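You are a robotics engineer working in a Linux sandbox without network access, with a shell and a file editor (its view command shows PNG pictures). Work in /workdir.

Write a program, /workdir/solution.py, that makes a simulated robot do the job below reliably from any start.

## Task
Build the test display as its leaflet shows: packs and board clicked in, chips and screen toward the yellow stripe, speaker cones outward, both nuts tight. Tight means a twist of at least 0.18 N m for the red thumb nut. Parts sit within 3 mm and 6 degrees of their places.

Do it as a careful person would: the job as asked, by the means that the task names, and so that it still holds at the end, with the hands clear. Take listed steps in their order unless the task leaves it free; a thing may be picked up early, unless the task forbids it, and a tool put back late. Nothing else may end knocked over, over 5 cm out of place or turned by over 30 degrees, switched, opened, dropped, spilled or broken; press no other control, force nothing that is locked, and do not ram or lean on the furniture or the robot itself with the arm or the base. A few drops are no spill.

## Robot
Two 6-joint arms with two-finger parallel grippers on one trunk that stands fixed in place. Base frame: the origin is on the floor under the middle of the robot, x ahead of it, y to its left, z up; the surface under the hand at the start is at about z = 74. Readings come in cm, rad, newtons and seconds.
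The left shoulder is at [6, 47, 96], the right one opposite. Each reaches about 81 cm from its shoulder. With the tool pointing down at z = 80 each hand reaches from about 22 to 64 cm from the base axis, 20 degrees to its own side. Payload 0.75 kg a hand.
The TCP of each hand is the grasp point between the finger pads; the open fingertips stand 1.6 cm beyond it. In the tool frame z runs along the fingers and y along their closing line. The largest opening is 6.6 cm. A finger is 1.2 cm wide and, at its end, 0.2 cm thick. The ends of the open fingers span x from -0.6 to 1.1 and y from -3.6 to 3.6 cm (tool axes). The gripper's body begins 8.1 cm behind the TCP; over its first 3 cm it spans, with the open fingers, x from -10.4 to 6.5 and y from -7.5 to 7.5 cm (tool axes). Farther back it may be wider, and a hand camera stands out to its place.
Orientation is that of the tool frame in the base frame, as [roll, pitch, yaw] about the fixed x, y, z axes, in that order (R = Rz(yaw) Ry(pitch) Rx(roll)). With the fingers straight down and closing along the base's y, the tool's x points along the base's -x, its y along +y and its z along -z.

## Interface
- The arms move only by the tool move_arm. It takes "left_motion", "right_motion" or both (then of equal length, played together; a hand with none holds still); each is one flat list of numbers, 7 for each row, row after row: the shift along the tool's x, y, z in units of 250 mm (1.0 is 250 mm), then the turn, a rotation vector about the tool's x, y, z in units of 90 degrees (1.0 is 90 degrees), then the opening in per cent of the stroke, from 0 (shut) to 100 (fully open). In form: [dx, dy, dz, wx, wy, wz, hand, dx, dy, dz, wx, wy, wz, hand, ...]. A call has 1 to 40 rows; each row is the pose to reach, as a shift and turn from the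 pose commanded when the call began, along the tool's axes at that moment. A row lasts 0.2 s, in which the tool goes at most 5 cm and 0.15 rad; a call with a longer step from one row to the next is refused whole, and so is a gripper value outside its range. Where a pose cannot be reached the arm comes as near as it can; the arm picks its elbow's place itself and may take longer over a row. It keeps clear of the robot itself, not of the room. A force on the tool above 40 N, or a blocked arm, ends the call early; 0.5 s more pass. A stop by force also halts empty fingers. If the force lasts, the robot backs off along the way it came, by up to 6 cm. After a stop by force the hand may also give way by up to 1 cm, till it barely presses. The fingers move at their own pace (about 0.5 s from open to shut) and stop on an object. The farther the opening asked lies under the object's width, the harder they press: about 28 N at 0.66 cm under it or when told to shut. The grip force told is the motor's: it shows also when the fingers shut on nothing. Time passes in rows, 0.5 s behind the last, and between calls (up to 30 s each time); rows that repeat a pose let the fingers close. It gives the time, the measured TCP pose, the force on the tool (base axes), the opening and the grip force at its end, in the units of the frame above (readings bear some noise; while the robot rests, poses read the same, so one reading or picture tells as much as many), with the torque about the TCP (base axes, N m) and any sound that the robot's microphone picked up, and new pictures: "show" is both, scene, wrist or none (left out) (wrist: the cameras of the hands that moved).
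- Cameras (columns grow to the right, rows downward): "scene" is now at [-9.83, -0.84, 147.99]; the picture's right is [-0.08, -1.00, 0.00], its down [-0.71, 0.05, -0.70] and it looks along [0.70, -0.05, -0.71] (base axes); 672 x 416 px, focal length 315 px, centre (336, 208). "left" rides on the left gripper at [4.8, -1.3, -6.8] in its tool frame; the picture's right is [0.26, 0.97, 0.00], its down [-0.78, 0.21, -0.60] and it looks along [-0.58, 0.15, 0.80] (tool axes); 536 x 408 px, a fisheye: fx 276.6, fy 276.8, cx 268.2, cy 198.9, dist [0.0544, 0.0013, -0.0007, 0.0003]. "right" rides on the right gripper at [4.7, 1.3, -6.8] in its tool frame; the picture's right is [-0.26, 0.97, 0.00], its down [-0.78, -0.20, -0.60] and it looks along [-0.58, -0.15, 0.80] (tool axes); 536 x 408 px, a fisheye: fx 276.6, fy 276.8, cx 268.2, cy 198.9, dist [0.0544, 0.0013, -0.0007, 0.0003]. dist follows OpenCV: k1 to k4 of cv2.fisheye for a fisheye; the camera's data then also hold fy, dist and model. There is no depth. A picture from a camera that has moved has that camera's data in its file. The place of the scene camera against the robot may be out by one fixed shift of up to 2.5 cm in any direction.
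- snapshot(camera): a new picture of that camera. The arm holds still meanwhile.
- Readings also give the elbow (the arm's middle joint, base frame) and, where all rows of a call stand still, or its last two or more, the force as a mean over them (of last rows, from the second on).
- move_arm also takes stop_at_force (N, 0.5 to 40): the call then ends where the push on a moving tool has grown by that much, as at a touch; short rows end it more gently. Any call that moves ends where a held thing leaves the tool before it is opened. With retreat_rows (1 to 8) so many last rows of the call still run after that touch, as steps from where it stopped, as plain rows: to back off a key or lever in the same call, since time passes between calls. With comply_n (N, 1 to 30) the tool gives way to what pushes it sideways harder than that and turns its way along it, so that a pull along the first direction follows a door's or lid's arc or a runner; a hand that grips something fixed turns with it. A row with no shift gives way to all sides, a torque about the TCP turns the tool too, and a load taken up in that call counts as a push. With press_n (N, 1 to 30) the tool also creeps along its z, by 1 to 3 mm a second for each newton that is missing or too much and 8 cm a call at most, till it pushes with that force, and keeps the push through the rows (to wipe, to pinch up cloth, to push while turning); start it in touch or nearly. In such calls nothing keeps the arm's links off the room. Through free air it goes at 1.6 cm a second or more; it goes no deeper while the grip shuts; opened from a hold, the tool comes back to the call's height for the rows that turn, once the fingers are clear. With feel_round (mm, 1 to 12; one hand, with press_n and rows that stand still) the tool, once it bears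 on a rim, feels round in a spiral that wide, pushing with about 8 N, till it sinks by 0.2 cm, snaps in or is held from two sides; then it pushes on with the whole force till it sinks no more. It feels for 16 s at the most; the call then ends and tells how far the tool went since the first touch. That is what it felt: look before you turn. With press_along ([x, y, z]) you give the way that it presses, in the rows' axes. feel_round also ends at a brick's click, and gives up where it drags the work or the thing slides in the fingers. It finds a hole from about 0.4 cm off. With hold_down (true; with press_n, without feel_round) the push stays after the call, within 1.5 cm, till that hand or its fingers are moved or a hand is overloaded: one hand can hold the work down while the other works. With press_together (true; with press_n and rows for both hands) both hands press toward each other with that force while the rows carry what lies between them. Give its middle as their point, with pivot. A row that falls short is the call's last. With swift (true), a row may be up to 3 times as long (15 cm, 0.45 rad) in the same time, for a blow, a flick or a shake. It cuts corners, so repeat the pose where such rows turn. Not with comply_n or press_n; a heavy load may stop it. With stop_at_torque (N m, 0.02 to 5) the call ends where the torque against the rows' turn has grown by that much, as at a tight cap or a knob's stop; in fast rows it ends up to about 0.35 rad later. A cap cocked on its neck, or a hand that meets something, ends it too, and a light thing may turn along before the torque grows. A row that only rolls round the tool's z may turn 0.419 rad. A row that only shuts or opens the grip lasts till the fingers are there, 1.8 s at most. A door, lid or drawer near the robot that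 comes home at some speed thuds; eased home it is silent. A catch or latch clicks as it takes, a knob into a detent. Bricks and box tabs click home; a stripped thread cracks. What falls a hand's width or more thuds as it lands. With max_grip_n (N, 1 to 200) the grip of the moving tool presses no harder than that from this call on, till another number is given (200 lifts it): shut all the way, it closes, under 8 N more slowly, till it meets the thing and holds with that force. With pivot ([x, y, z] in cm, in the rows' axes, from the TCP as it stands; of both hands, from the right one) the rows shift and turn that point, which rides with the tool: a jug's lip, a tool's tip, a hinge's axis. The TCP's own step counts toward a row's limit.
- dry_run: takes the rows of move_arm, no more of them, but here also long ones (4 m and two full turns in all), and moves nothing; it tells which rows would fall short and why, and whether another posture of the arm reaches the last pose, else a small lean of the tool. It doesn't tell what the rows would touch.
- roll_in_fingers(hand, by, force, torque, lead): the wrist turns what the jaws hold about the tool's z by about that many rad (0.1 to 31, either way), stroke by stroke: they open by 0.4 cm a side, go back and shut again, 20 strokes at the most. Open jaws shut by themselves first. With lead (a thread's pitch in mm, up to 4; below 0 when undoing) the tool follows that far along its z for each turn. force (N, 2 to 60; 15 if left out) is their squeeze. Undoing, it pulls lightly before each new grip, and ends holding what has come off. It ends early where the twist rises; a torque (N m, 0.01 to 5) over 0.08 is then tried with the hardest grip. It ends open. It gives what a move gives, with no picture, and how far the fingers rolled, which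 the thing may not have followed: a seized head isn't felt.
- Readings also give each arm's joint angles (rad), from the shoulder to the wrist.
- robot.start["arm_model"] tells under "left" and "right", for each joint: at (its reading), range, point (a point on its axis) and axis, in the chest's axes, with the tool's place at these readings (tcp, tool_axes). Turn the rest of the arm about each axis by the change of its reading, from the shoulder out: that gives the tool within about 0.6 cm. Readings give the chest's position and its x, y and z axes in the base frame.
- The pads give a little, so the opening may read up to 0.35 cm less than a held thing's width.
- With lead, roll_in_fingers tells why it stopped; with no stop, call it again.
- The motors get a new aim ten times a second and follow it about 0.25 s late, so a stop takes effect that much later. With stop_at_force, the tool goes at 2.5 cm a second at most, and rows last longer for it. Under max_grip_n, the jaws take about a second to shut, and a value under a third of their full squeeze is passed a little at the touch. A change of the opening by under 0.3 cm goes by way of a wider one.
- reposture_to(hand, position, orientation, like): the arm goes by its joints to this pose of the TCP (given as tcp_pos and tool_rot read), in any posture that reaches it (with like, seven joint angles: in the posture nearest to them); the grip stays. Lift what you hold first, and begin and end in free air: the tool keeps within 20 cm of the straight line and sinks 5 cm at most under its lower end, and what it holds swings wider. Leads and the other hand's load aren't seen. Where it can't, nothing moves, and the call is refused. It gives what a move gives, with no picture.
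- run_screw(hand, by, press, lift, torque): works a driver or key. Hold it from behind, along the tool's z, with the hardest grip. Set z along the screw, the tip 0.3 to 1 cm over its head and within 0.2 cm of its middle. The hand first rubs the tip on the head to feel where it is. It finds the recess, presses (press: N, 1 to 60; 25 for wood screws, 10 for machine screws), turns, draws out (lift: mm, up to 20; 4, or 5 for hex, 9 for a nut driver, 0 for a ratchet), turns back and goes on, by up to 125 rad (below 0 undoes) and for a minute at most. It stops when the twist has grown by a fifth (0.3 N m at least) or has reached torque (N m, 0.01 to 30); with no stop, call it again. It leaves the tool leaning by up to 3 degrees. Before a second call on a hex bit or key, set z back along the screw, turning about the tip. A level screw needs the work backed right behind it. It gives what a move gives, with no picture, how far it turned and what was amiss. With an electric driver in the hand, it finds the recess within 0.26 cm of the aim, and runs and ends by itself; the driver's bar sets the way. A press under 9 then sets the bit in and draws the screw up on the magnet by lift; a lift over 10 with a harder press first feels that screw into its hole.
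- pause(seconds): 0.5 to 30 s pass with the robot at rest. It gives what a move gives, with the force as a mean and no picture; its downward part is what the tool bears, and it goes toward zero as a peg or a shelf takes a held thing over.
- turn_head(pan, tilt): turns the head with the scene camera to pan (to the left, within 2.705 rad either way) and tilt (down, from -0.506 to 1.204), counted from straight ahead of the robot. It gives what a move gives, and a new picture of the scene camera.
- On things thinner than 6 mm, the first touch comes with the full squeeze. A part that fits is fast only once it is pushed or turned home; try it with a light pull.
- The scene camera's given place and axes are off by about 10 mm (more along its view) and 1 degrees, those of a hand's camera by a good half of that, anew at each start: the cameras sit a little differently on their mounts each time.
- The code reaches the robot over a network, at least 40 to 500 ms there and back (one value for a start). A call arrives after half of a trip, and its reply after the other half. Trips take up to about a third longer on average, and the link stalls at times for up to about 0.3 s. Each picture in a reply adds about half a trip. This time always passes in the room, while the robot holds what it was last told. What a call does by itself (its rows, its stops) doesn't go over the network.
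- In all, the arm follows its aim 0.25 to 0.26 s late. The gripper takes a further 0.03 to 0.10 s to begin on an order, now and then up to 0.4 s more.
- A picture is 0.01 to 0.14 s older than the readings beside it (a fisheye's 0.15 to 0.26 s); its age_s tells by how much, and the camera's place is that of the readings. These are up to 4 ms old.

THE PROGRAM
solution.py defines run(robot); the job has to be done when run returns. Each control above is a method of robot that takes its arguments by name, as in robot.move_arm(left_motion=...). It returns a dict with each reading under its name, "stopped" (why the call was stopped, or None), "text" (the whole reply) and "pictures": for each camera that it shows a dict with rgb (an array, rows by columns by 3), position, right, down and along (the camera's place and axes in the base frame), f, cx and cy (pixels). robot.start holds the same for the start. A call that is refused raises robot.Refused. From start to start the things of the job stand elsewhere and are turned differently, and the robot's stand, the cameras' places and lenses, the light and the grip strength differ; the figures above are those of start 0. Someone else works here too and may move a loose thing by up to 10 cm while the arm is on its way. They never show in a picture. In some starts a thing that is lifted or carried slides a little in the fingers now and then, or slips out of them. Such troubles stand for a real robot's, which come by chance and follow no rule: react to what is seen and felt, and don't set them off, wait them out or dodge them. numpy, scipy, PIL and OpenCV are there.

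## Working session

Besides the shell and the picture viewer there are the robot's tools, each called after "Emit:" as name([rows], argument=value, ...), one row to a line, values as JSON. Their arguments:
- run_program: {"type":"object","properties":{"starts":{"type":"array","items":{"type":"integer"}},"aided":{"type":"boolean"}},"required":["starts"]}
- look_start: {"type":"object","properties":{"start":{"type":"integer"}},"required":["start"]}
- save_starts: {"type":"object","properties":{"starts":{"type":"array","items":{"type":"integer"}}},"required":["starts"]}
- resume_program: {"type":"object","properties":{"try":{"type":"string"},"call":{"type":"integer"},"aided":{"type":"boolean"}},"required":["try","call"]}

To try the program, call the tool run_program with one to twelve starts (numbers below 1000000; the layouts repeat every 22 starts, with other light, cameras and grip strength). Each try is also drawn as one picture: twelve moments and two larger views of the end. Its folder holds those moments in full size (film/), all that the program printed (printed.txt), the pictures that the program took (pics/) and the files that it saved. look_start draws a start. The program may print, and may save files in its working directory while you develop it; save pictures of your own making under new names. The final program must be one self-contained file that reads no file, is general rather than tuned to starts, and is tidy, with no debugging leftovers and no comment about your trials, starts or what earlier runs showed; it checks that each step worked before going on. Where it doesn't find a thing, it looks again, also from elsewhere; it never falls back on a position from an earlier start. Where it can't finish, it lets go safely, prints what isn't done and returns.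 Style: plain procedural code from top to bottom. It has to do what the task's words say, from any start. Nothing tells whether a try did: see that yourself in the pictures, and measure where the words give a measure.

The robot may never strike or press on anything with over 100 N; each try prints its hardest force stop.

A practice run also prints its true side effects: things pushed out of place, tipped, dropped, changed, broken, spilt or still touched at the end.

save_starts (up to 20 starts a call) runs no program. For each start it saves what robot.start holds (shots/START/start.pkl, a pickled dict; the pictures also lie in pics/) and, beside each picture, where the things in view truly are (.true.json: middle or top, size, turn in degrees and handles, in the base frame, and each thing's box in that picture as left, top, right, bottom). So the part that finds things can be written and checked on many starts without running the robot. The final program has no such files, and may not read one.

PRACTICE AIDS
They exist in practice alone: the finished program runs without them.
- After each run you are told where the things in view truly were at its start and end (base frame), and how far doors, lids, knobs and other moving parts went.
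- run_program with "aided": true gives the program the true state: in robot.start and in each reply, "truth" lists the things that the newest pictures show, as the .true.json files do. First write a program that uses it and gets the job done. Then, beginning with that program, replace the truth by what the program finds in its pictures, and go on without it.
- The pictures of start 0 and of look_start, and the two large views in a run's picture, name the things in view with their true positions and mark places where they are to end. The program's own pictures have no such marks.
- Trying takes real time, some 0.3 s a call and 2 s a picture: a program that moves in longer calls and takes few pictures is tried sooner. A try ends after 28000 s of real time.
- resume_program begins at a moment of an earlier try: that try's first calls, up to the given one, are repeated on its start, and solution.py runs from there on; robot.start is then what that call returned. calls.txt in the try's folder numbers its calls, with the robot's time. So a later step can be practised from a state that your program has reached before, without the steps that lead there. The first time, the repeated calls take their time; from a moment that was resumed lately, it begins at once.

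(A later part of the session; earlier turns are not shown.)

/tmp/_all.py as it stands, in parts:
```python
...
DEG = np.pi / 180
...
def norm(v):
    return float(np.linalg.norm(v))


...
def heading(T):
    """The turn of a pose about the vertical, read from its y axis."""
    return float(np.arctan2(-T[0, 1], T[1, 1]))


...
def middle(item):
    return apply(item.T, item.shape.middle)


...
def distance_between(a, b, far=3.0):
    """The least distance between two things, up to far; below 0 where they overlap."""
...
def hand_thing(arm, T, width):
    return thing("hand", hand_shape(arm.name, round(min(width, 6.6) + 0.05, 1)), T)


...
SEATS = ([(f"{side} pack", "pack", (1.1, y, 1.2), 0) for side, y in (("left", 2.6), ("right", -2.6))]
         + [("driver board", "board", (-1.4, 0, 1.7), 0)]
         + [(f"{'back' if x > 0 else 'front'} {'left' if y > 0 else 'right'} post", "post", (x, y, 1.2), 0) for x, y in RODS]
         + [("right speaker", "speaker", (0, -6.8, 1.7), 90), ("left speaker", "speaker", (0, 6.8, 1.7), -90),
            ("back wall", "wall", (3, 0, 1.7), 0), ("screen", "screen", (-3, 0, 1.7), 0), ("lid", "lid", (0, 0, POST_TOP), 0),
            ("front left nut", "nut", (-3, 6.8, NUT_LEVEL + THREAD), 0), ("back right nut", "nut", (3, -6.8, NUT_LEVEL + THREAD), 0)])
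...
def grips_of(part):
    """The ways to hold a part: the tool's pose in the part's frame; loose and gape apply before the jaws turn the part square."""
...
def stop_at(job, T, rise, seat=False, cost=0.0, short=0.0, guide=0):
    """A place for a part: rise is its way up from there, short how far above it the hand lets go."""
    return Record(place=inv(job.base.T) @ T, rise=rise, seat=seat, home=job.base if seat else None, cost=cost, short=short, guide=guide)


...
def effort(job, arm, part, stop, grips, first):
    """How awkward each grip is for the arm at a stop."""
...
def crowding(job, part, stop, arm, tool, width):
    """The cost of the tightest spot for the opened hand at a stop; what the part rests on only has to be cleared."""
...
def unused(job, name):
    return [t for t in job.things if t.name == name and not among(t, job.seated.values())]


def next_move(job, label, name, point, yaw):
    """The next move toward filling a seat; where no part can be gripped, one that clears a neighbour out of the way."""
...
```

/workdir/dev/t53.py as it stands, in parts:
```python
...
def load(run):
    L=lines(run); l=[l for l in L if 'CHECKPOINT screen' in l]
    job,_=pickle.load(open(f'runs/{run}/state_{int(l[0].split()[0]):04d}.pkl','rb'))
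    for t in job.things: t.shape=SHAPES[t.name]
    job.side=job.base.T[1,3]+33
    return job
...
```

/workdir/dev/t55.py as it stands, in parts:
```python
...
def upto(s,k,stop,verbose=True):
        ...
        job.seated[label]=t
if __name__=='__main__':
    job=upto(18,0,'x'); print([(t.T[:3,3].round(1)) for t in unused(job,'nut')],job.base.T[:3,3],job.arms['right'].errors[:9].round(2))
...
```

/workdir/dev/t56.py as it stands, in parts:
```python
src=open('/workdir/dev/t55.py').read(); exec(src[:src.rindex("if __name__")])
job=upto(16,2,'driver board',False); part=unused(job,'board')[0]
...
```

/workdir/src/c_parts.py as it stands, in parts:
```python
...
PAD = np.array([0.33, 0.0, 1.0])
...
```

```bash
cd /workdir; cat src/f_room.py src/g_motion.py
```

```text
# ----------------------------------------------------------------------------------------------
# Room: how near the hand and what it holds come to the things on the table
# ----------------------------------------------------------------------------------------------
def box_distance(points, form):
    over = np.maximum(form.bulk[:, None, :, 0] - points, points - form.bulk[:, None, :, 1])
    return float((np.linalg.norm(np.maximum(over, 0), axis=2) + np.minimum(over.max(2), 0)).min(initial=9.0))


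def within(points, form, margin):
    return points[((points > form.low - margin) & (points < form.high + margin)).all(1)]


def distance_between(a, b, far=3.0):
    """The least distance between two things, up to far; below 0 where they overlap."""
    least = far
    if norm(apply(a.T, a.shape.middle) - apply(b.T, b.shape.middle)) > a.shape.radius + b.shape.radius + far:
        return least
    for one, other in ((a, b), (b, a)):
        points = within(apply(inv(other.T) @ one.T, one.shape.outline), other.shape, far)
        if len(points) and other.name == "hand":
            least = min(least, *((points @ s.planes[:, :3].T + s.planes[:, 3]).max(1).min() for s in other.shape.solids))
        elif len(points):
            least = min(least, box_distance(points, other.shape))
    return least


def hand_thing(arm, T, width):
    return thing("hand", hand_shape(arm.name, round(min(width, 6.6) + 0.05, 1)), T)


def room_for(job, item, skip=(), far=3.0, arm=None):
    """How far a hand or a part stays from the table, the robot, what stands round the kit, the things and arm's other hand."""
    points = apply(item.T, item.shape.outline)
    height = points[:, 2] - TABLE_TOP
    floor = np.clip(1.1 * (points[:, 1] - job.side), 0, 17)
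    least = min(far, (height - floor).min(), (job.back + 0.35 * height - points[:, 0]).min())
    offset = sum(a.errors[6:9] for a in job.arms.values()) / 2
    least = min(least, box_distance(within(points - offset, ROBOT, far + 1.4), ROBOT) - 1.4)
    for other in job.things:
        if not any(other is s for s in skip) and not any(other is a.held for a in job.arms.values()):
            least = min(least, distance_between(item, other, far))
    if arm:
        other = other_arm(job, arm)
        least = min(least, distance_between(item, hand_thing(other, tool_of(other), other.width), far))
    return least


def strain(arm, T):
    """How awkward a tool pose, or each of a stack, is for the arm; infinite where it is out of reach."""
    q = inverse(arm.name, pose(-arm.errors[6:9]) @ T) - arm.errors[:6]
    bend, roll, pitch, spin = q[..., 2] - ELBOW_BEND, q[..., 3], q[..., 4], q[..., 5]
    beyond = (bend < 0.3) | (pitch < 0.4) | (np.abs(roll) > 1.45) | ((q < JOINT_LOW + 0.12) | (q > JOINT_HIGH - 0.12)).any(-1)
    cost = (np.maximum(0.85 - bend, 0) / 0.3) ** 2 + (np.maximum(0.8 - pitch, 0) / 0.4) ** 2 + (spin / 3) ** 2 * 0.5
    return np.where(beyond, np.inf, cost)


# ----------------------------------------------------------------------------------------------
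# Motion. Each joint trails its command by a sag and by a play that depends on its last direction
# ----------------------------------------------------------------------------------------------
STIFFNESS = np.array([68.0, 240.0, 230.0, 23.0, 50.0, 10.0])  # N m per rad


def require(condition, trouble):
    if not condition:
        raise RuntimeError(trouble)


def order(job, name, **arguments):
    """Calls the robot and takes over its readings."""
    reply = getattr(job.robot, name)(**arguments)
    job.heard += "".join(line for line in reply["text"].splitlines() if line.startswith("heard"))
    for arm in job.arms.values():
        if arm.name + "_tcp_pos" in reply:
            note_posture(job, arm, inverse(arm.name, read_pose(reply, arm.name)))
            arm.width = reply[arm.name + "_gripper_width"]
    return reply


def trailing(q, play):
    """How far each joint rests beyond its command."""
    load = 6.35 * np.sin(q[1] + ELBOW_BEND) + 3.85 * np.sin(q[1] + q[2])
    sag = np.array([0, 2.5 * load, 7, 0, 0, 0])
    slack = np.array([0.3 * load, 4.8 + 1.12 * load, 5, 1.8, 1, 2.2])
    return (sag - slack * play) * 1e-3


def follow(job, arm, joints, loads=None, hold=0, **options):
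    """Runs through the joint positions, one row each or more; gives the last reply. A stop not asked for is an error.

    With loads (joint torques, one for each position) the tool is meant to bear on something."""
    def command(q):
        return forward(arm.name, q - trailing(q, play))[0]

    play, last = arm.play, arm.aim - arm.load / STIFFNESS
    path = [(command(arm.aim), play, arm.aim, arm.load)]
    for q, load in zip(joints, np.zeros((len(joints), 6)) if loads is None else loads):
        play, last = np.clip(play + (q - last) / 0.0012, -1, 1), q
        start, goal = path[-1][0], command(q + load / STIFFNESS)
        step = gap(start, goal)
        count = int(max(norm(step[:3]) / 4.5, norm(step[3:]) / 0.14)) + 1
        path += [(blend(start, goal, (k + 1) / count), play, q + load / STIFFNESS, load) for k in range(count)]
    path += path[-1:] * hold
    for first in range(0, len(path) - 1, 40):
        origin, rows = inv(path[first][0]), []
        for T, arm.play, arm.aim, arm.load in path[first + 1:first + 41]:
            rows += [*(origin @ T)[:3, 3] / 25, *rotvec(origin @ T) / (np.pi / 2), arm.opening]
        reply = order(job, "move_arm", **{arm.name + "_motion": [float(v) for v in rows]}, **options)
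        if reply["stopped"]:
            arm.play, arm.load = np.zeros(6), np.zeros(6)
            arm.aim = arm.q + trailing(arm.q, arm.play)
            require("the torque grew" in reply["stopped"], f"the {arm.name} arm was stopped: {reply['stopped']}")
            return reply
    if loads is None:
        arm.aim = arm.aim + (arm.q - arm.aim) * np.clip(0.55 + norm(path[-1][2] - path[0][2]) * 2, 0, 1)
    return reply


def line(arm, start, goals, step=1.5):
    """Joint positions along straight lines through the goals."""
    joints = []
    for goal in goals:
        way = gap(start, goal)
        count = int(max(norm(way[:3]) / step, norm(way[3:]) / 0.08)) + 1
        joints += [joints_for(arm, blend(start, goal, (k + 1) / count)) for k in range(count)]
        start = goal
    return joints


def glide(job, arm, *goals, step=1.5, hold=0):
    return follow(job, arm, line(arm, tool_of(arm), goals, step), hold=hold)


def levers(arm, q, point):
    """How a point that rides with the tool moves with each joint."""
    _, points, axes = forward(arm.name, q + arm.errors[:6])
    return np.vstack([np.cross(axes, point - arm.errors[6:9] - points).T, axes.T])


def load_for(arm, q, point, force):
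    return levers(arm, q, point)[:3].T @ force / 100


def fine_step(arm, q, point, move, twist=0.0):
    """A small shift of a point and turn about the vertical, by the joints that have the least play."""
    ways, joints = ([0, 1, 2, 5], [0, 1, 4, 5]) if move[2] else ([0, 1, 5], [0, 4, 5])
    step = np.zeros(6)
    step[joints] = np.linalg.solve(levers(arm, q, point)[np.ix_(ways, joints)], np.r_[move, 0, 0, twist][ways])
    return step


def settle(job, arm, goal, point=PAD, tolerance=0.1, height=0.2, tries=4):
    """Corrects the tool's place till a point of it is near its goal, sideways and in height, unless something blocks it."""
    before = np.zeros(3)
    for attempt in range(tries + 1):
        T = tool_of(arm)
        off, twist = apply(goal, point) - apply(T, point), gap(T, goal)[3:]
        size = max(norm(off[:2]) / tolerance, abs(off[2]) / height, norm(twist[:2]) / (1.0 * DEG), abs(twist[2]) / (0.5 * DEG))
        trace("settle", attempt, off * 10, twist / DEG)
        if size < 1 + 0.15 * attempt or attempt == tries or (norm(off) > 0.6 and norm(off - before) < 0.25):
            return size < 3
        before = off
        wanted = fine_step(arm, arm.q, apply(T, point), off * [1, 1, abs(off[2]) > 0.7 * height], twist[2])
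        if norm(off[:2]) > 0.4 or norm(twist[:2]) > 0.9 * DEG:
            wanted = joints_for(arm, goal) - arm.q
        follow(job, arm, [arm.aim + wanted * 0.45, arm.aim + wanted * 0.9], hold=1)


def way_out(job, arm, q):
    """Joint positions that draw an empty hand back toward its shoulder till it could rise past the other hand."""
    other, T, path = other_arm(job, arm), tool_at(arm, q), [q]
    beside, back = hand_thing(other, tool_of(other), other.width), pose(unit((SHOULDER[arm.name] - T[:3, 3]) * [1, 1, 0]) * 2.5)
    while len(path) < 6 and any(distance_between(hand_thing(arm, shift(z=z) @ T, 6.6), beside) < 2.5 for z in range(0, 17, 4)):
        T = back @ T
        if arm.held or room_for(job, hand_thing(arm, T, 6.6)) < 2:
            break
        path.append(joints_for(arm, T))
    return path


def climb(arm, path, height):
    """Goes on from joint positions by raising the tool straight up, or by the shoulder alone where the arm gets too long."""
    path, steps = list(path), int(np.ceil(height / 2.5))
    for _ in range(steps):
        higher = joints_for(arm, shift(z=height / steps) @ tool_at(arm, path[-1]))
        path.append(higher if higher[2] - ELBOW_BEND > 0.3 and higher[4] > 0.3 else path[-1] - np.eye(6)[1] * height / steps / 60)
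    return path


def travel_path(job, arm, q):
    """A path by the joints, begun and ended as high up as it takes to clear the things."""
    def room(joints):
        T = tool_at(arm, joints)
        bodies = [hand_thing(arm, T, width)] + ([thing("part", arm.held.shape, T @ arm.grip)] if arm.held else [])
        return min(room_for(job, body, far=2.0, arm=arm) for body in bodies)

    width, best = max(arm.width, arm.opening * 0.066), (-np.inf, None)
    needed, ends = min(room(arm.q), room(q), 1.8) - 0.05, [way_out(job, arm, end) for end in (arm.q, q)]
    for level, least in ((0, 0), (85, 1), (89, 2), (93, 3), (97, 5), (101, 8), (106, 12)):
        up, down = (climb(arm, end, max(level - tool_at(arm, end[0])[2, 3], least)) for end in ends)
        span = gap(tool_at(arm, up[-1]), tool_at(arm, down[-1]))
        share = np.linspace(0, 1, int(max(norm(span[:3]) / 3.2, np.abs(down[-1] - up[-1]).max() / 0.11)) + 4)
        across_top = [up[-1] + (down[-1] - up[-1]) * s for s in share - np.sin(2 * np.pi * share) / (2 * np.pi) * 0.6]
        spare = min(map(room, across_top))
        best = max(best, (spare, up[1:] + across_top + down[-2::-1]), key=lambda b: b[0])
        if spare >= (1.75 if least else needed) and (least or needed > 1.2 or norm(span[:3]) < 3):
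            break
    return best[1]


def travel(job, arm, goal, opening=None):
    if opening is not None:
        arm.opening = opening
    return follow(job, arm, travel_path(job, arm, joints_for(arm, goal)), hold=1)


def set_fingers(job, arm, width, rows=3, **options):
    arm.opening = float(np.clip(width / 0.066, 0, 100))
    return order(job, "move_arm", **{arm.name + "_motion": [0, 0, 0, 0, 0, 0, arm.opening] * rows}, **options)
```

```bash
cd /workdir; pkill -f t54.py; cat > dev/t57.py <<'EOF'
src=open('/workdir/dev/t55.py').read(); exec(src[:src.index("if __name__")])
for k in (0,2,4,1):
    job=upto(3,k,'right pack')
    print('sample',k)
    for t in job.things:
        if t.name in('pack','nut','post','tray','base'): print(' ',t.name,middle(t).round(1),(t.T[:3,2]).round(2),round(heading(t.T)/DEG))
    part=unused(job,'pack')[0]; start=stop_at(job,part.T,2); G=grips_of(part)
    for arm in job.arms.values():
        e=effort(job,arm,part,start,G,True); rows=[]
        for g,c in zip(G,e):
            if c<np.inf:
                hand=hand_thing(arm,part.T@g.T,g.width+.7); rows.append((round(crowding(job,part,start,arm,g.T,g.width),1),round(c,1),int(g.tilt),g.width,g.odd,min((round(distance_between(hand,t),2),t.name) for t in job.things if t is not part)))
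        rows.sort(key=lambda r:(r[0],-r[5][0])); print(arm.name,len(rows))
        for r in rows[:8]: print('   ',r)
EOF
python3 dev/t57.py 2>&1 | sed 's/np.float64//g'; python3 -c "
import json,glob
d=json.load(open(glob.glob('shots/3/pics/*scene*.true.json')[0]))
for t in (d if isinstance(d,list) else d.get('things',d)): print(t)
" | grep -i -E "pack|nut|batt" | cut -c1-300
```

```text
left pack pack [ 43.3 -33.   74.6] [41.6 -6.9 75.2] right 0 4.1
sample 0
  post [ 50.6 -25.7  78.8] [0. 0. 1.] 1
  post [ 50.8 -32.7  78.8] [0. 0. 1.] 1
  post [ 56.1 -25.6  78.8] [0. 0. 1.] 1
  post [ 56.3 -32.6  78.8] [0. 0. 1.] 1
  pack [ 36.5 -22.7  75.6] [0.99 0.11 0.  ] -174
  nut [ 36.2 -26.1  75.3] [0. 0. 1.] -179
  pack [41.6 -6.9 78.5] [0. 0. 1.] 0
  nut [ 36.3 -33.1  75.3] [0. 0. 1.] -180
  base [40.5 -9.5 79.8] [0. 0. 1.] 0
  tray [ 45.7 -29.3  74.6] [0. 0. 1.] 1
left 0
right 53
    (inf, (0.1), 90, 3.8, True, (-0.23, 'nut'))
    (inf, (0.1), 75, 3.8, False, ((-0.41), 'base'))
    (inf, (0.4), -90, 3.8, False, ((-0.5), 'base'))
    (inf, (0.4), -90, 3.8, True, ((-0.5), 'base'))
    (inf, (0.4), -90, 3.8, True, ((-0.5), 'base'))
    (inf, (0.4), -90, 3.8, True, ((-0.5), 'base'))
    (inf, (0.5), -90, 3.8, True, ((-0.5), 'base'))
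    (inf, (0.0), 90, 3.8, False, ((-0.5), 'base'))
left pack pack [ 43.2 -32.9  74.6] [41.6 -6.9 75.2] right 0 4.1
sample 2
  post [ 50.6 -25.7  78.8] [0. 0. 1.] 1
  post [ 50.8 -32.7  78.8] [0. 0. 1.] 1
  post [ 56.1 -25.6  78.8] [0. 0. 1.] 1
  post [ 56.3 -32.6  78.8] [0. 0. 1.] 1
  pack [ 36.7 -22.5  75.6] [0.99 0.11 0.  ] -174
  nut [ 36.  -26.   75.3] [0. 0. 1.] -177
  pack [41.6 -6.9 78.5] [0. 0. 1.] 0
  nut [ 36.2 -33.   75.3] [0. 0. 1.] -178
  base [40.5 -9.5 79.8] [0. 0. 1.] 0
  tray [ 45.7 -29.3  74.6] [0. 0. 1.] 1
left 0
right 54
    (inf, (0.2), 90, 3.8, True, (-0.26, 'nut'))
    (inf, (0.1), 75, 3.8, False, ((-0.35), 'base'))
    (inf, (0.5), -90, 3.8, False, ((-0.5), 'base'))
    (inf, (0.4), -90, 3.8, True, ((-0.5), 'base'))
    (inf, (0.4), -90, 3.8, True, ((-0.5), 'base'))
    (inf, (0.5), -90, 3.8, True, ((-0.5), 'base'))
    (inf, (0.5), -90, 3.8, True, ((-0.5), 'base'))
    (inf, (0.1), 90, 3.8, False, ((-0.5), 'base'))
left pack pack [ 43.4 -32.8  74.6] [41.6 -6.9 75.2] right 0 4.1
sample 4
  post [ 50.6 -25.7  78.8] [0. 0. 1.] 1
  post [ 50.8 -32.7  78.8] [0. 0. 1.] 1
  post [ 56.1 -25.6  78.8] [0. 0. 1.] 1
  post [ 56.3 -32.6  78.8] [0. 0. 1.] 1
  pack [ 36.6 -22.6  75.6] [0.99 0.12 0.  ] -173
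  nut [ 36.  -26.1  75.3] [0. 0. 1.] -180
  pack [41.6 -6.9 78.5] [0. 0. 1.] 0
  nut [ 36.4 -33.2  75.3] [0. 0. 1.] -180
  base [40.5 -9.5 79.8] [0. 0. 1.] 0
  tray [ 45.7 -29.3  74.6] [0. 0. 1.] 1
left 0
right 49
    (inf, (0.0), 90, 3.8, True, (-0.25, 'nut'))
    (inf, (0.2), 75, 3.8, False, ((-0.41), 'base'))
    (inf, (0.4), -90, 3.8, False, ((-0.5), 'base'))
    (inf, (0.4), -90, 3.8, True, ((-0.5), 'base'))
    (inf, (0.4), -90, 3.8, True, ((-0.5), 'base'))
    (inf, (0.4), -90, 3.8, True, ((-0.5), 'base'))
    (inf, (0.4), -90, 3.8, True, ((-0.5), 'base'))
    (inf, (0.0), 90, 3.8, False, ((-0.5), 'base'))
left pack pack [ 43.4 -33.   74.6] [41.6 -6.9 75.2] right 0 4.1
sample 1
  post [ 50.6 -25.7  78.8] [0. 0. 1.] 1
  post [ 50.8 -32.7  78.8] [0. 0. 1.] 1
  post [ 56.1 -25.6  78.8] [0. 0. 1.] 1
  post [ 56.3 -32.6  78.8] [0. 0. 1.] 1
  pack [ 36.5 -22.8  75.6] [-0.99 -0.12  0.  ] -173
  nut [ 36.1 -26.2  75.3] [0. 0. 1.] -180
  pack [41.6 -6.9 78.5] [0. 0. 1.] 0
  nut [ 36.3 -33.1  75.3] [0. 0. 1.] -179
  base [40.5 -9.5 79.8] [0. 0. 1.] 0
  tray [ 45.7 -29.3  74.6] [0. 0. 1.] 1
left 0
right 14
    (inf, (0.5), 90, 3.8, True, ((-0.11), 'nut'))
    (inf, (0.1), -90, 3.8, True, ((-0.16), 'nut'))
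    (inf, (0.1), -90, 3.8, True, (-0.29, 'nut'))
    (inf, (1.3), 75, 3.8, True, ((-0.35), 'base'))
    (inf, (1.0), -75, 3.8, True, ((-0.35), 'base'))
    (inf, (1.1), -75, 3.8, True, (-0.4, 'nut'))
    (inf, (1.4), 75, 3.8, True, (-0.41, 'nut'))
    (inf, (0.5), 90, 3.8, False, ((-0.5), 'base'))
{'name': 'battery pack', 'centre': [36.5, -22.7, 75.6], 'size': [3.8, 2.0, 6.6], 'yaw': 96.0, 'tilt': 90, 'foot_top_z': [74.6, 76.6], 'box': [398, 255, 419, 280]}
{'name': 'red thumb nut', 'centre': [36.1, -26.1, 75.3], 'size': [2.6, 2.6, 1.5], 'yaw': 91.0, 'tilt': 0, 'foot_top_z': [74.6, 76.1], 'box': [416, 264, 426, 273]}
{'name': 'battery pack', 'centre': [43.3, -33.0, 77.9], 'size': [3.8, 2.0, 6.6], 'yaw': -89.0, 'tilt': 0, 'foot_top_z': [74.6, 81.2], 'box': [431, 233, 450, 251]}
{'name': 'red thumb nut', 'centre': [36.3, -33.1, 75.3], 'size': [2.6, 2.6, 1.5], 'yaw': 91.0, 'tilt': 0, 'foot_top_z': [74.6, 76.1], 'box': [440, 262, 450, 272]}
```

```bash
cd /workdir; cat > dev/t57.py <<'EOF'
src=open('/workdir/dev/t55.py').read(); exec(src[:src.index("if __name__")])
for k in (0,):
    job=upto(3,k,'right pack')
    part=unused(job,'pack')[0]
    nut=min(unused(job,'nut'),key=lambda t:norm(middle(t)-middle(part)))
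    job.things=[t for t in job.things if t is not nut]
    start=stop_at(job,part.T,2); G=grips_of(part)
    for arm in job.arms.values():
        e=effort(job,arm,part,start,G,True); rows=[]
        for g,c in zip(G,e):
            if c<np.inf:
                hand=hand_thing(arm,part.T@g.T,g.width+.7); rows.append((round(crowding(job,part,start,arm,g.T,g.width),1),round(c,1),int(g.tilt),g.width,g.odd,(g.T@np.r_[PAD,1])[:3].round(1),(part.T@g.T)[:3,0].round(1),min((round(distance_between(hand,t),2),t.name) for t in job.things if t is not part)))
        rows.sort(key=lambda r:(r[0],-r[-1][0])); print(arm.name,len(rows))
        for r in rows[:12]: print('   ',r)
    print(next_move(job,*SEATS[1]))
EOF
python3 dev/t57.py 2>&1 | sed 's/np.float64//g' | cut -c1-250; cat src/c_parts.py | sed -n 1,127p
```

```text
left pack pack [ 43.3 -33.   74.6] [41.6 -6.9 75.2] right 0 4.1
left 0
right 53
    (inf, (0.1), 90, 3.8, True, array([0. , 0. , 1.1]), array([-1. , -0.1,  0. ]), ((0.03), 'base'))
    (inf, (0.1), 75, 3.8, False, array([0. , 0. , 4.4]), array([-1. , -0.1,  0.3]), ((-0.41), 'base'))
    (inf, (0.4), -90, 3.8, False, array([0. , 0. , 4.4]), array([1. , 0.1, 0. ]), ((-0.5), 'base'))
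    (inf, (0.4), -90, 3.8, True, array([0. , 0. , 5.4]), array([1. , 0.1, 0. ]), ((-0.5), 'base'))
    (inf, (0.4), -90, 3.8, True, array([0. , 0. , 5.9]), array([1. , 0.1, 0. ]), ((-0.5), 'base'))
    (inf, (0.4), -90, 3.8, True, array([0. , 0. , 2.9]), array([1. , 0.1, 0. ]), ((-0.5), 'base'))
    (inf, (0.5), -90, 3.8, True, array([0. , 0. , 1.1]), array([1. , 0.1, 0. ]), ((-0.5), 'base'))
    (inf, (0.0), 90, 3.8, False, array([0. , 0. , 4.4]), array([-1. , -0.1,  0. ]), ((-0.5), 'base'))
    (inf, (0.0), 90, 3.8, True, array([0. , 0. , 5.4]), array([-1. , -0.1,  0. ]), ((-0.5), 'base'))
    (inf, (0.0), 90, 3.8, True, array([0. , 0. , 5.9]), array([-1. , -0.1,  0. ]), ((-0.5), 'base'))
    (inf, (0.1), 90, 3.8, True, array([0. , 0. , 2.9]), array([-1. , -0.1,  0. ]), ((-0.5), 'base'))
    (inf, (0.6), -75, 3.8, False, array([0. , 0. , 4.4]), array([ 1. ,  0.1, -0.3]), ((-0.72), 'base'))
None


# ----------------------------------------------------------------------------------------------
# The kit. Each frame has its origin under the middle, x toward the back and y along the length
# ----------------------------------------------------------------------------------------------
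GREY, DARK, SLATE, GLASS, BLACK = (172, 172, 178), (70, 70, 72), (55, 55, 58), (50, 50, 50), (22, 22, 24)
WHITE, CREAM, ALU, STEEL = (225, 222, 205), (225, 218, 198), (190, 190, 188), (150, 150, 150)
YELLOW, GOLD, ORANGE, RED = (225, 190, 50), (230, 190, 110), (200, 130, 30), (205, 45, 40)
GREEN, TEAL, BLUE, NAVY, SKY = (40, 95, 45), (30, 140, 145), (40, 90, 200), (20, 60, 110), (150, 185, 215)
TABLE_TOP = 74.0
RODS = [(a * 3.0, b * 6.8) for a in (1, -1) for b in (1, -1)]
ROD_TOP, PLAIN_ROD_TOP = 11.5, 10.7  # the rods at the front left and the back right are threaded and taller
POST_TOP = 9.7
NUT_LEVEL, THREAD, PITCH = 10.12, 0.57, 0.095  # a tight nut's height, its way down the thread, and that of one turn


def base_shape():
    pockets = [(both(1.03, x), both(1.03, y)) for x, y in RODS] + [(both(1.03, 1.1), both(1.93, y)) for y in both(2.6)]
    solids = [box(both(5), both(8.8), (0, 1.2), DARK), box((-4.78, -4.17), both(5.43), (1.7, 1.71), YELLOW),
              box(both(0.11, -1.4), both(3), (1.7, 2.33), DARK)]
    solids += pocketed(both(4.9), both(8.7), (1.2, 1.696), pockets, DARK)
    solids += pocketed(both(4.9), both(8.7), (1.696, 1.7), pockets, GREY)
    solids += frame(both(0.4, -1.4), both(3.32), both(0.11, -1.4), both(3), (1.7, 2.38), WHITE)
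    solids += [box(both(0.3, 1.1), both(0.25, y + k), (1.2, 1.25), GOLD) for y in both(2.6) for k in (-1, 0, 1)]
    rods = [(x, y, ROD_TOP if x * y < 0 else PLAIN_ROD_TOP) for x, y in RODS]
    solids += [disc(x, y, [(0.23, 1.2), (0.23, top - 0.2), (0.12, top)], STEEL) for x, y, top in rods]
    return shape(solids, [(both(5), both(8.8), (0, 1.7)), (both(0.4, -1.4), both(3.3), (1.7, 2.4))]
                 + [(both(0.22, x), both(0.22, y), (1.7, top)) for x, y, top in rods])


def pack_shape():
    cuts = [(a, b, z) for a, b in ((0, 0.15), (0.15, 0), (0.045, 0.045)) for z in (0.9, 6.45)]
    cuts += [(0.045, 0.15, 6.555), (0.15, 0.045, 6.555), (0.15, 0.15, 6.6)]
    body = solid([(sx * (1 - a), sy * (1.89 - b), z) for sx in (-1, 1) for sy in (-1, 1) for a, b, z in cuts], BLUE)
    return shape([body, box(both(1), both(1.9), (0, 0.9), SLATE), box(both(1.01), both(1.3), (3.03, 5.07), WHITE)])


def board_shape():
    return shape([box(both(0.06), both(4.2), (0.65, 6.4), GREEN), box(both(0.06), both(2.95), (0, 0.65), GOLD),
                  box((-0.3, 0), both(1.2), (2.7, 5), SLATE), box((-0.3, 0), (-3.17, -2.19), (3.68, 4.66), SLATE)])


def post_shape():
    corners = [box((a * 0.32, a * 0.99), (b * 0.32, b * 0.99), (0, 8.5), ALU) for a in (-1, 1) for b in (-1, 1)]
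    return shape(corners + [box(both(0.52), both(0.52), (0, 8.5), ALU), disc(0, 0, [(0.26, -0.005), (0.26, 8.505)], DARK)])


def speaker_shape():
    return shape([box(both(0.26), both(2.45), (0, 7.9), RED), face_disc(0, 4.45, 1.76, (-0.29, 0), SLATE),
                  face_disc(0, 4.45, 0.98, (0, 0.93), ALU)],
                 [(both(0.27), both(2.45), (0, 7.9)), ((0, 0.93), both(1), both(1, 4.45))])


def wall_shape():
    return shape([box(both(0.26), both(6.23), (0, 7.9), TEAL)]
                 + [box(both(0.27), both(0.15, k * 0.697), (1.8, 6.2), SLATE) for k in range(-6, 7)])


def screen_shape():
    return shape([box(both(0.28), both(6.25), (0, 7.9), GLASS), box((-0.285, -0.28), both(5.56), (0.6, 7.55), NAVY, False),
                  box((-0.29, -0.28), both(2.08), (0.15, 0.55), GREY), box((0.28, 0.285), both(5.63), (0.4, 7.56), CREAM),
                  box((0.28, 0.29), both(1.46), (0.5, 2.57), ORANGE)])


def lid_shape():
    solids = [box(both(4.2), both(8), (0, 0.42), YELLOW), box(both(0.65), both(3.75), (1.9, 2.35), YELLOW)]
    solids += [box(both(0.65), (s * 2.65, s * 3.75), (0.42, 1.9), YELLOW) for s in (-1, 1)]
    solids += [disc(x, y, [(0.27, -0.005), (0.27, 0.425)], (120, 95, 30)) for x, y in RODS]
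    return shape(solids, [(both(4.2), both(8), (0, 0.42)), (both(0.65), both(3.75), (0.42, 2.4))])


def nut_shape():
    return shape([disc(0, 0, [(1.31, 0.45), (1.31, 1.5)], RED, 24), disc(0, 0, [(0.5, 0), (0.5, 0.45)], RED),
                  disc(0, 0, [(0.28, -0.005), (0.28, 1.505)], (60, 20, 20))],
                 [(both(a), both(b), (0, 1.5)) for a, b in ((1.28, 0.45), (0.45, 1.28), (0.98, 0.98))])


def rack_shape():
    slots = [(both(w, x), both(half, y), (0.6, 1.4)) for x, y, w, half in (
        (-10.5, 0, 0.6, 6.6), (-3.5, 0, 0.45, 3.3), (3.5, 4.1, 0.6, 2.8), (3.5, -4.1, 0.6, 2.8), (10.5, 0, 0.6, 6.6))]
    return shape([rounded(both(13), both(7.8), 0.6, (0, 0.6), CREAM)] + [box(*s, CREAM) for s in slots],
                 [(both(13), both(7.8), (0, 0.6))] + slots)


def tray_shape():
    rims = [s for y in both(3.6) for s in frame(both(1.3, -2.5), both(2.2, y), both(1.05, -2.5), both(1.95, y), (0.6, 1.1), CREAM)]
    return shape([rounded(both(13), both(7), 0.6, (0, 0.6), CREAM)] + rims,
                 [(both(13), both(7), (0, 0.6))] + [np.c_[s.points.min(0), s.points.max(0)] for s in rims])


def finger_solid(side, width, levels):
    return solid([(x, side * (width / 2 + y), z) for xs, ys, z in levels for x in xs for y in ys], BLACK)


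SHAPES = {"base": base_shape(), "pack": pack_shape(), "board": board_shape(), "post": post_shape(),
          "speaker": speaker_shape(), "wall": wall_shape(), "screen": screen_shape(), "lid": lid_shape(),
          "nut": nut_shape(), "rack": rack_shape(), "tray": tray_shape()}
# what the rack and the tray hold, and where
STOCK = {"rack": [("screen", -10.5, 0), ("board", -3.5, 0), ("speaker", 3.5, 4.1), ("speaker", 3.5, -4.1), ("wall", 10.5, 0)],
         "tray": [("post", x, y) for x in (5, 10.5) for y in (3.5, -3.5)]}
STOCK_LEVEL, LID_LEVEL = 0.6, 1.5
DECK = ((-20, 18), both(70), (70, 83.3))  # the robot's own, on which the arms stand
TABLE = shape([box((0, 90), both(90), (70, TABLE_TOP), SKY, False), box(*DECK, DARK, False)])
ROBOT = shape([box(*DECK, DARK)], [DECK] + [(both(9, 6), both(9, y), (83, 100)) for y in both(47)])
FINGER_TIP = [((-0.13, 0.88), (0, 0.14), 1.56), ((-1.41, 1.59), (0.35, 1.72), -2)]
FINGER_ROOT = [FINGER_TIP[1], ((-2.6, 2.2), (0.5, 3.2), -5.5), ((-2.4, 2.2), (0.5, 3.2), -8.1)]
FINGER_BULGE = [((1, 1.6), (0.35, 1.7), -1.8), ((1, 3.2), (0.5, 2.8), -4.3), ((1, 3.2), (0.5, 3.2), -6),
                ((1, 2.5), (0.5, 3.2), -8.1)]
PAD = np.array([0.33, 0.0, 1.0])


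@functools.cache
def finger_shapes(width):
    """The fingers' tips, whose outline is known well, and the rest of them."""
    tips = shape([finger_solid(s, width, FINGER_TIP) for s in (-1, 1)])
    tips.edges = tips.edges[np.maximum(tips.edges[:, 2], tips.edges[:, 5]) > 0]
    return tips, shape([finger_solid(s, width, levels) for s in (-1, 1) for levels in (FINGER_ROOT, FINGER_BULGE)])


@functools.cache
def hand_shape(hand, width):
    tips, roots = finger_shapes(width)
    body = [box((-3.2, 4.6), both(8.1), (-11.5, -7.6), BLACK), box((-10.4, 0), both(3), (-14, -9.3), BLACK),
            box((3.3, 6.5), both(1.5, SIDE[hand] * 1.3), (-10, -6), BLACK), box((-4, 4.5), both(4), (-24, -11), BLACK)]
    whole = shape(tips.solids + roots.solids + body)
    whole.outline = np.vstack([edge_points(tips.solids, 0.3), edge_points(roots.solids + body, 0.8)])
    return whole
```

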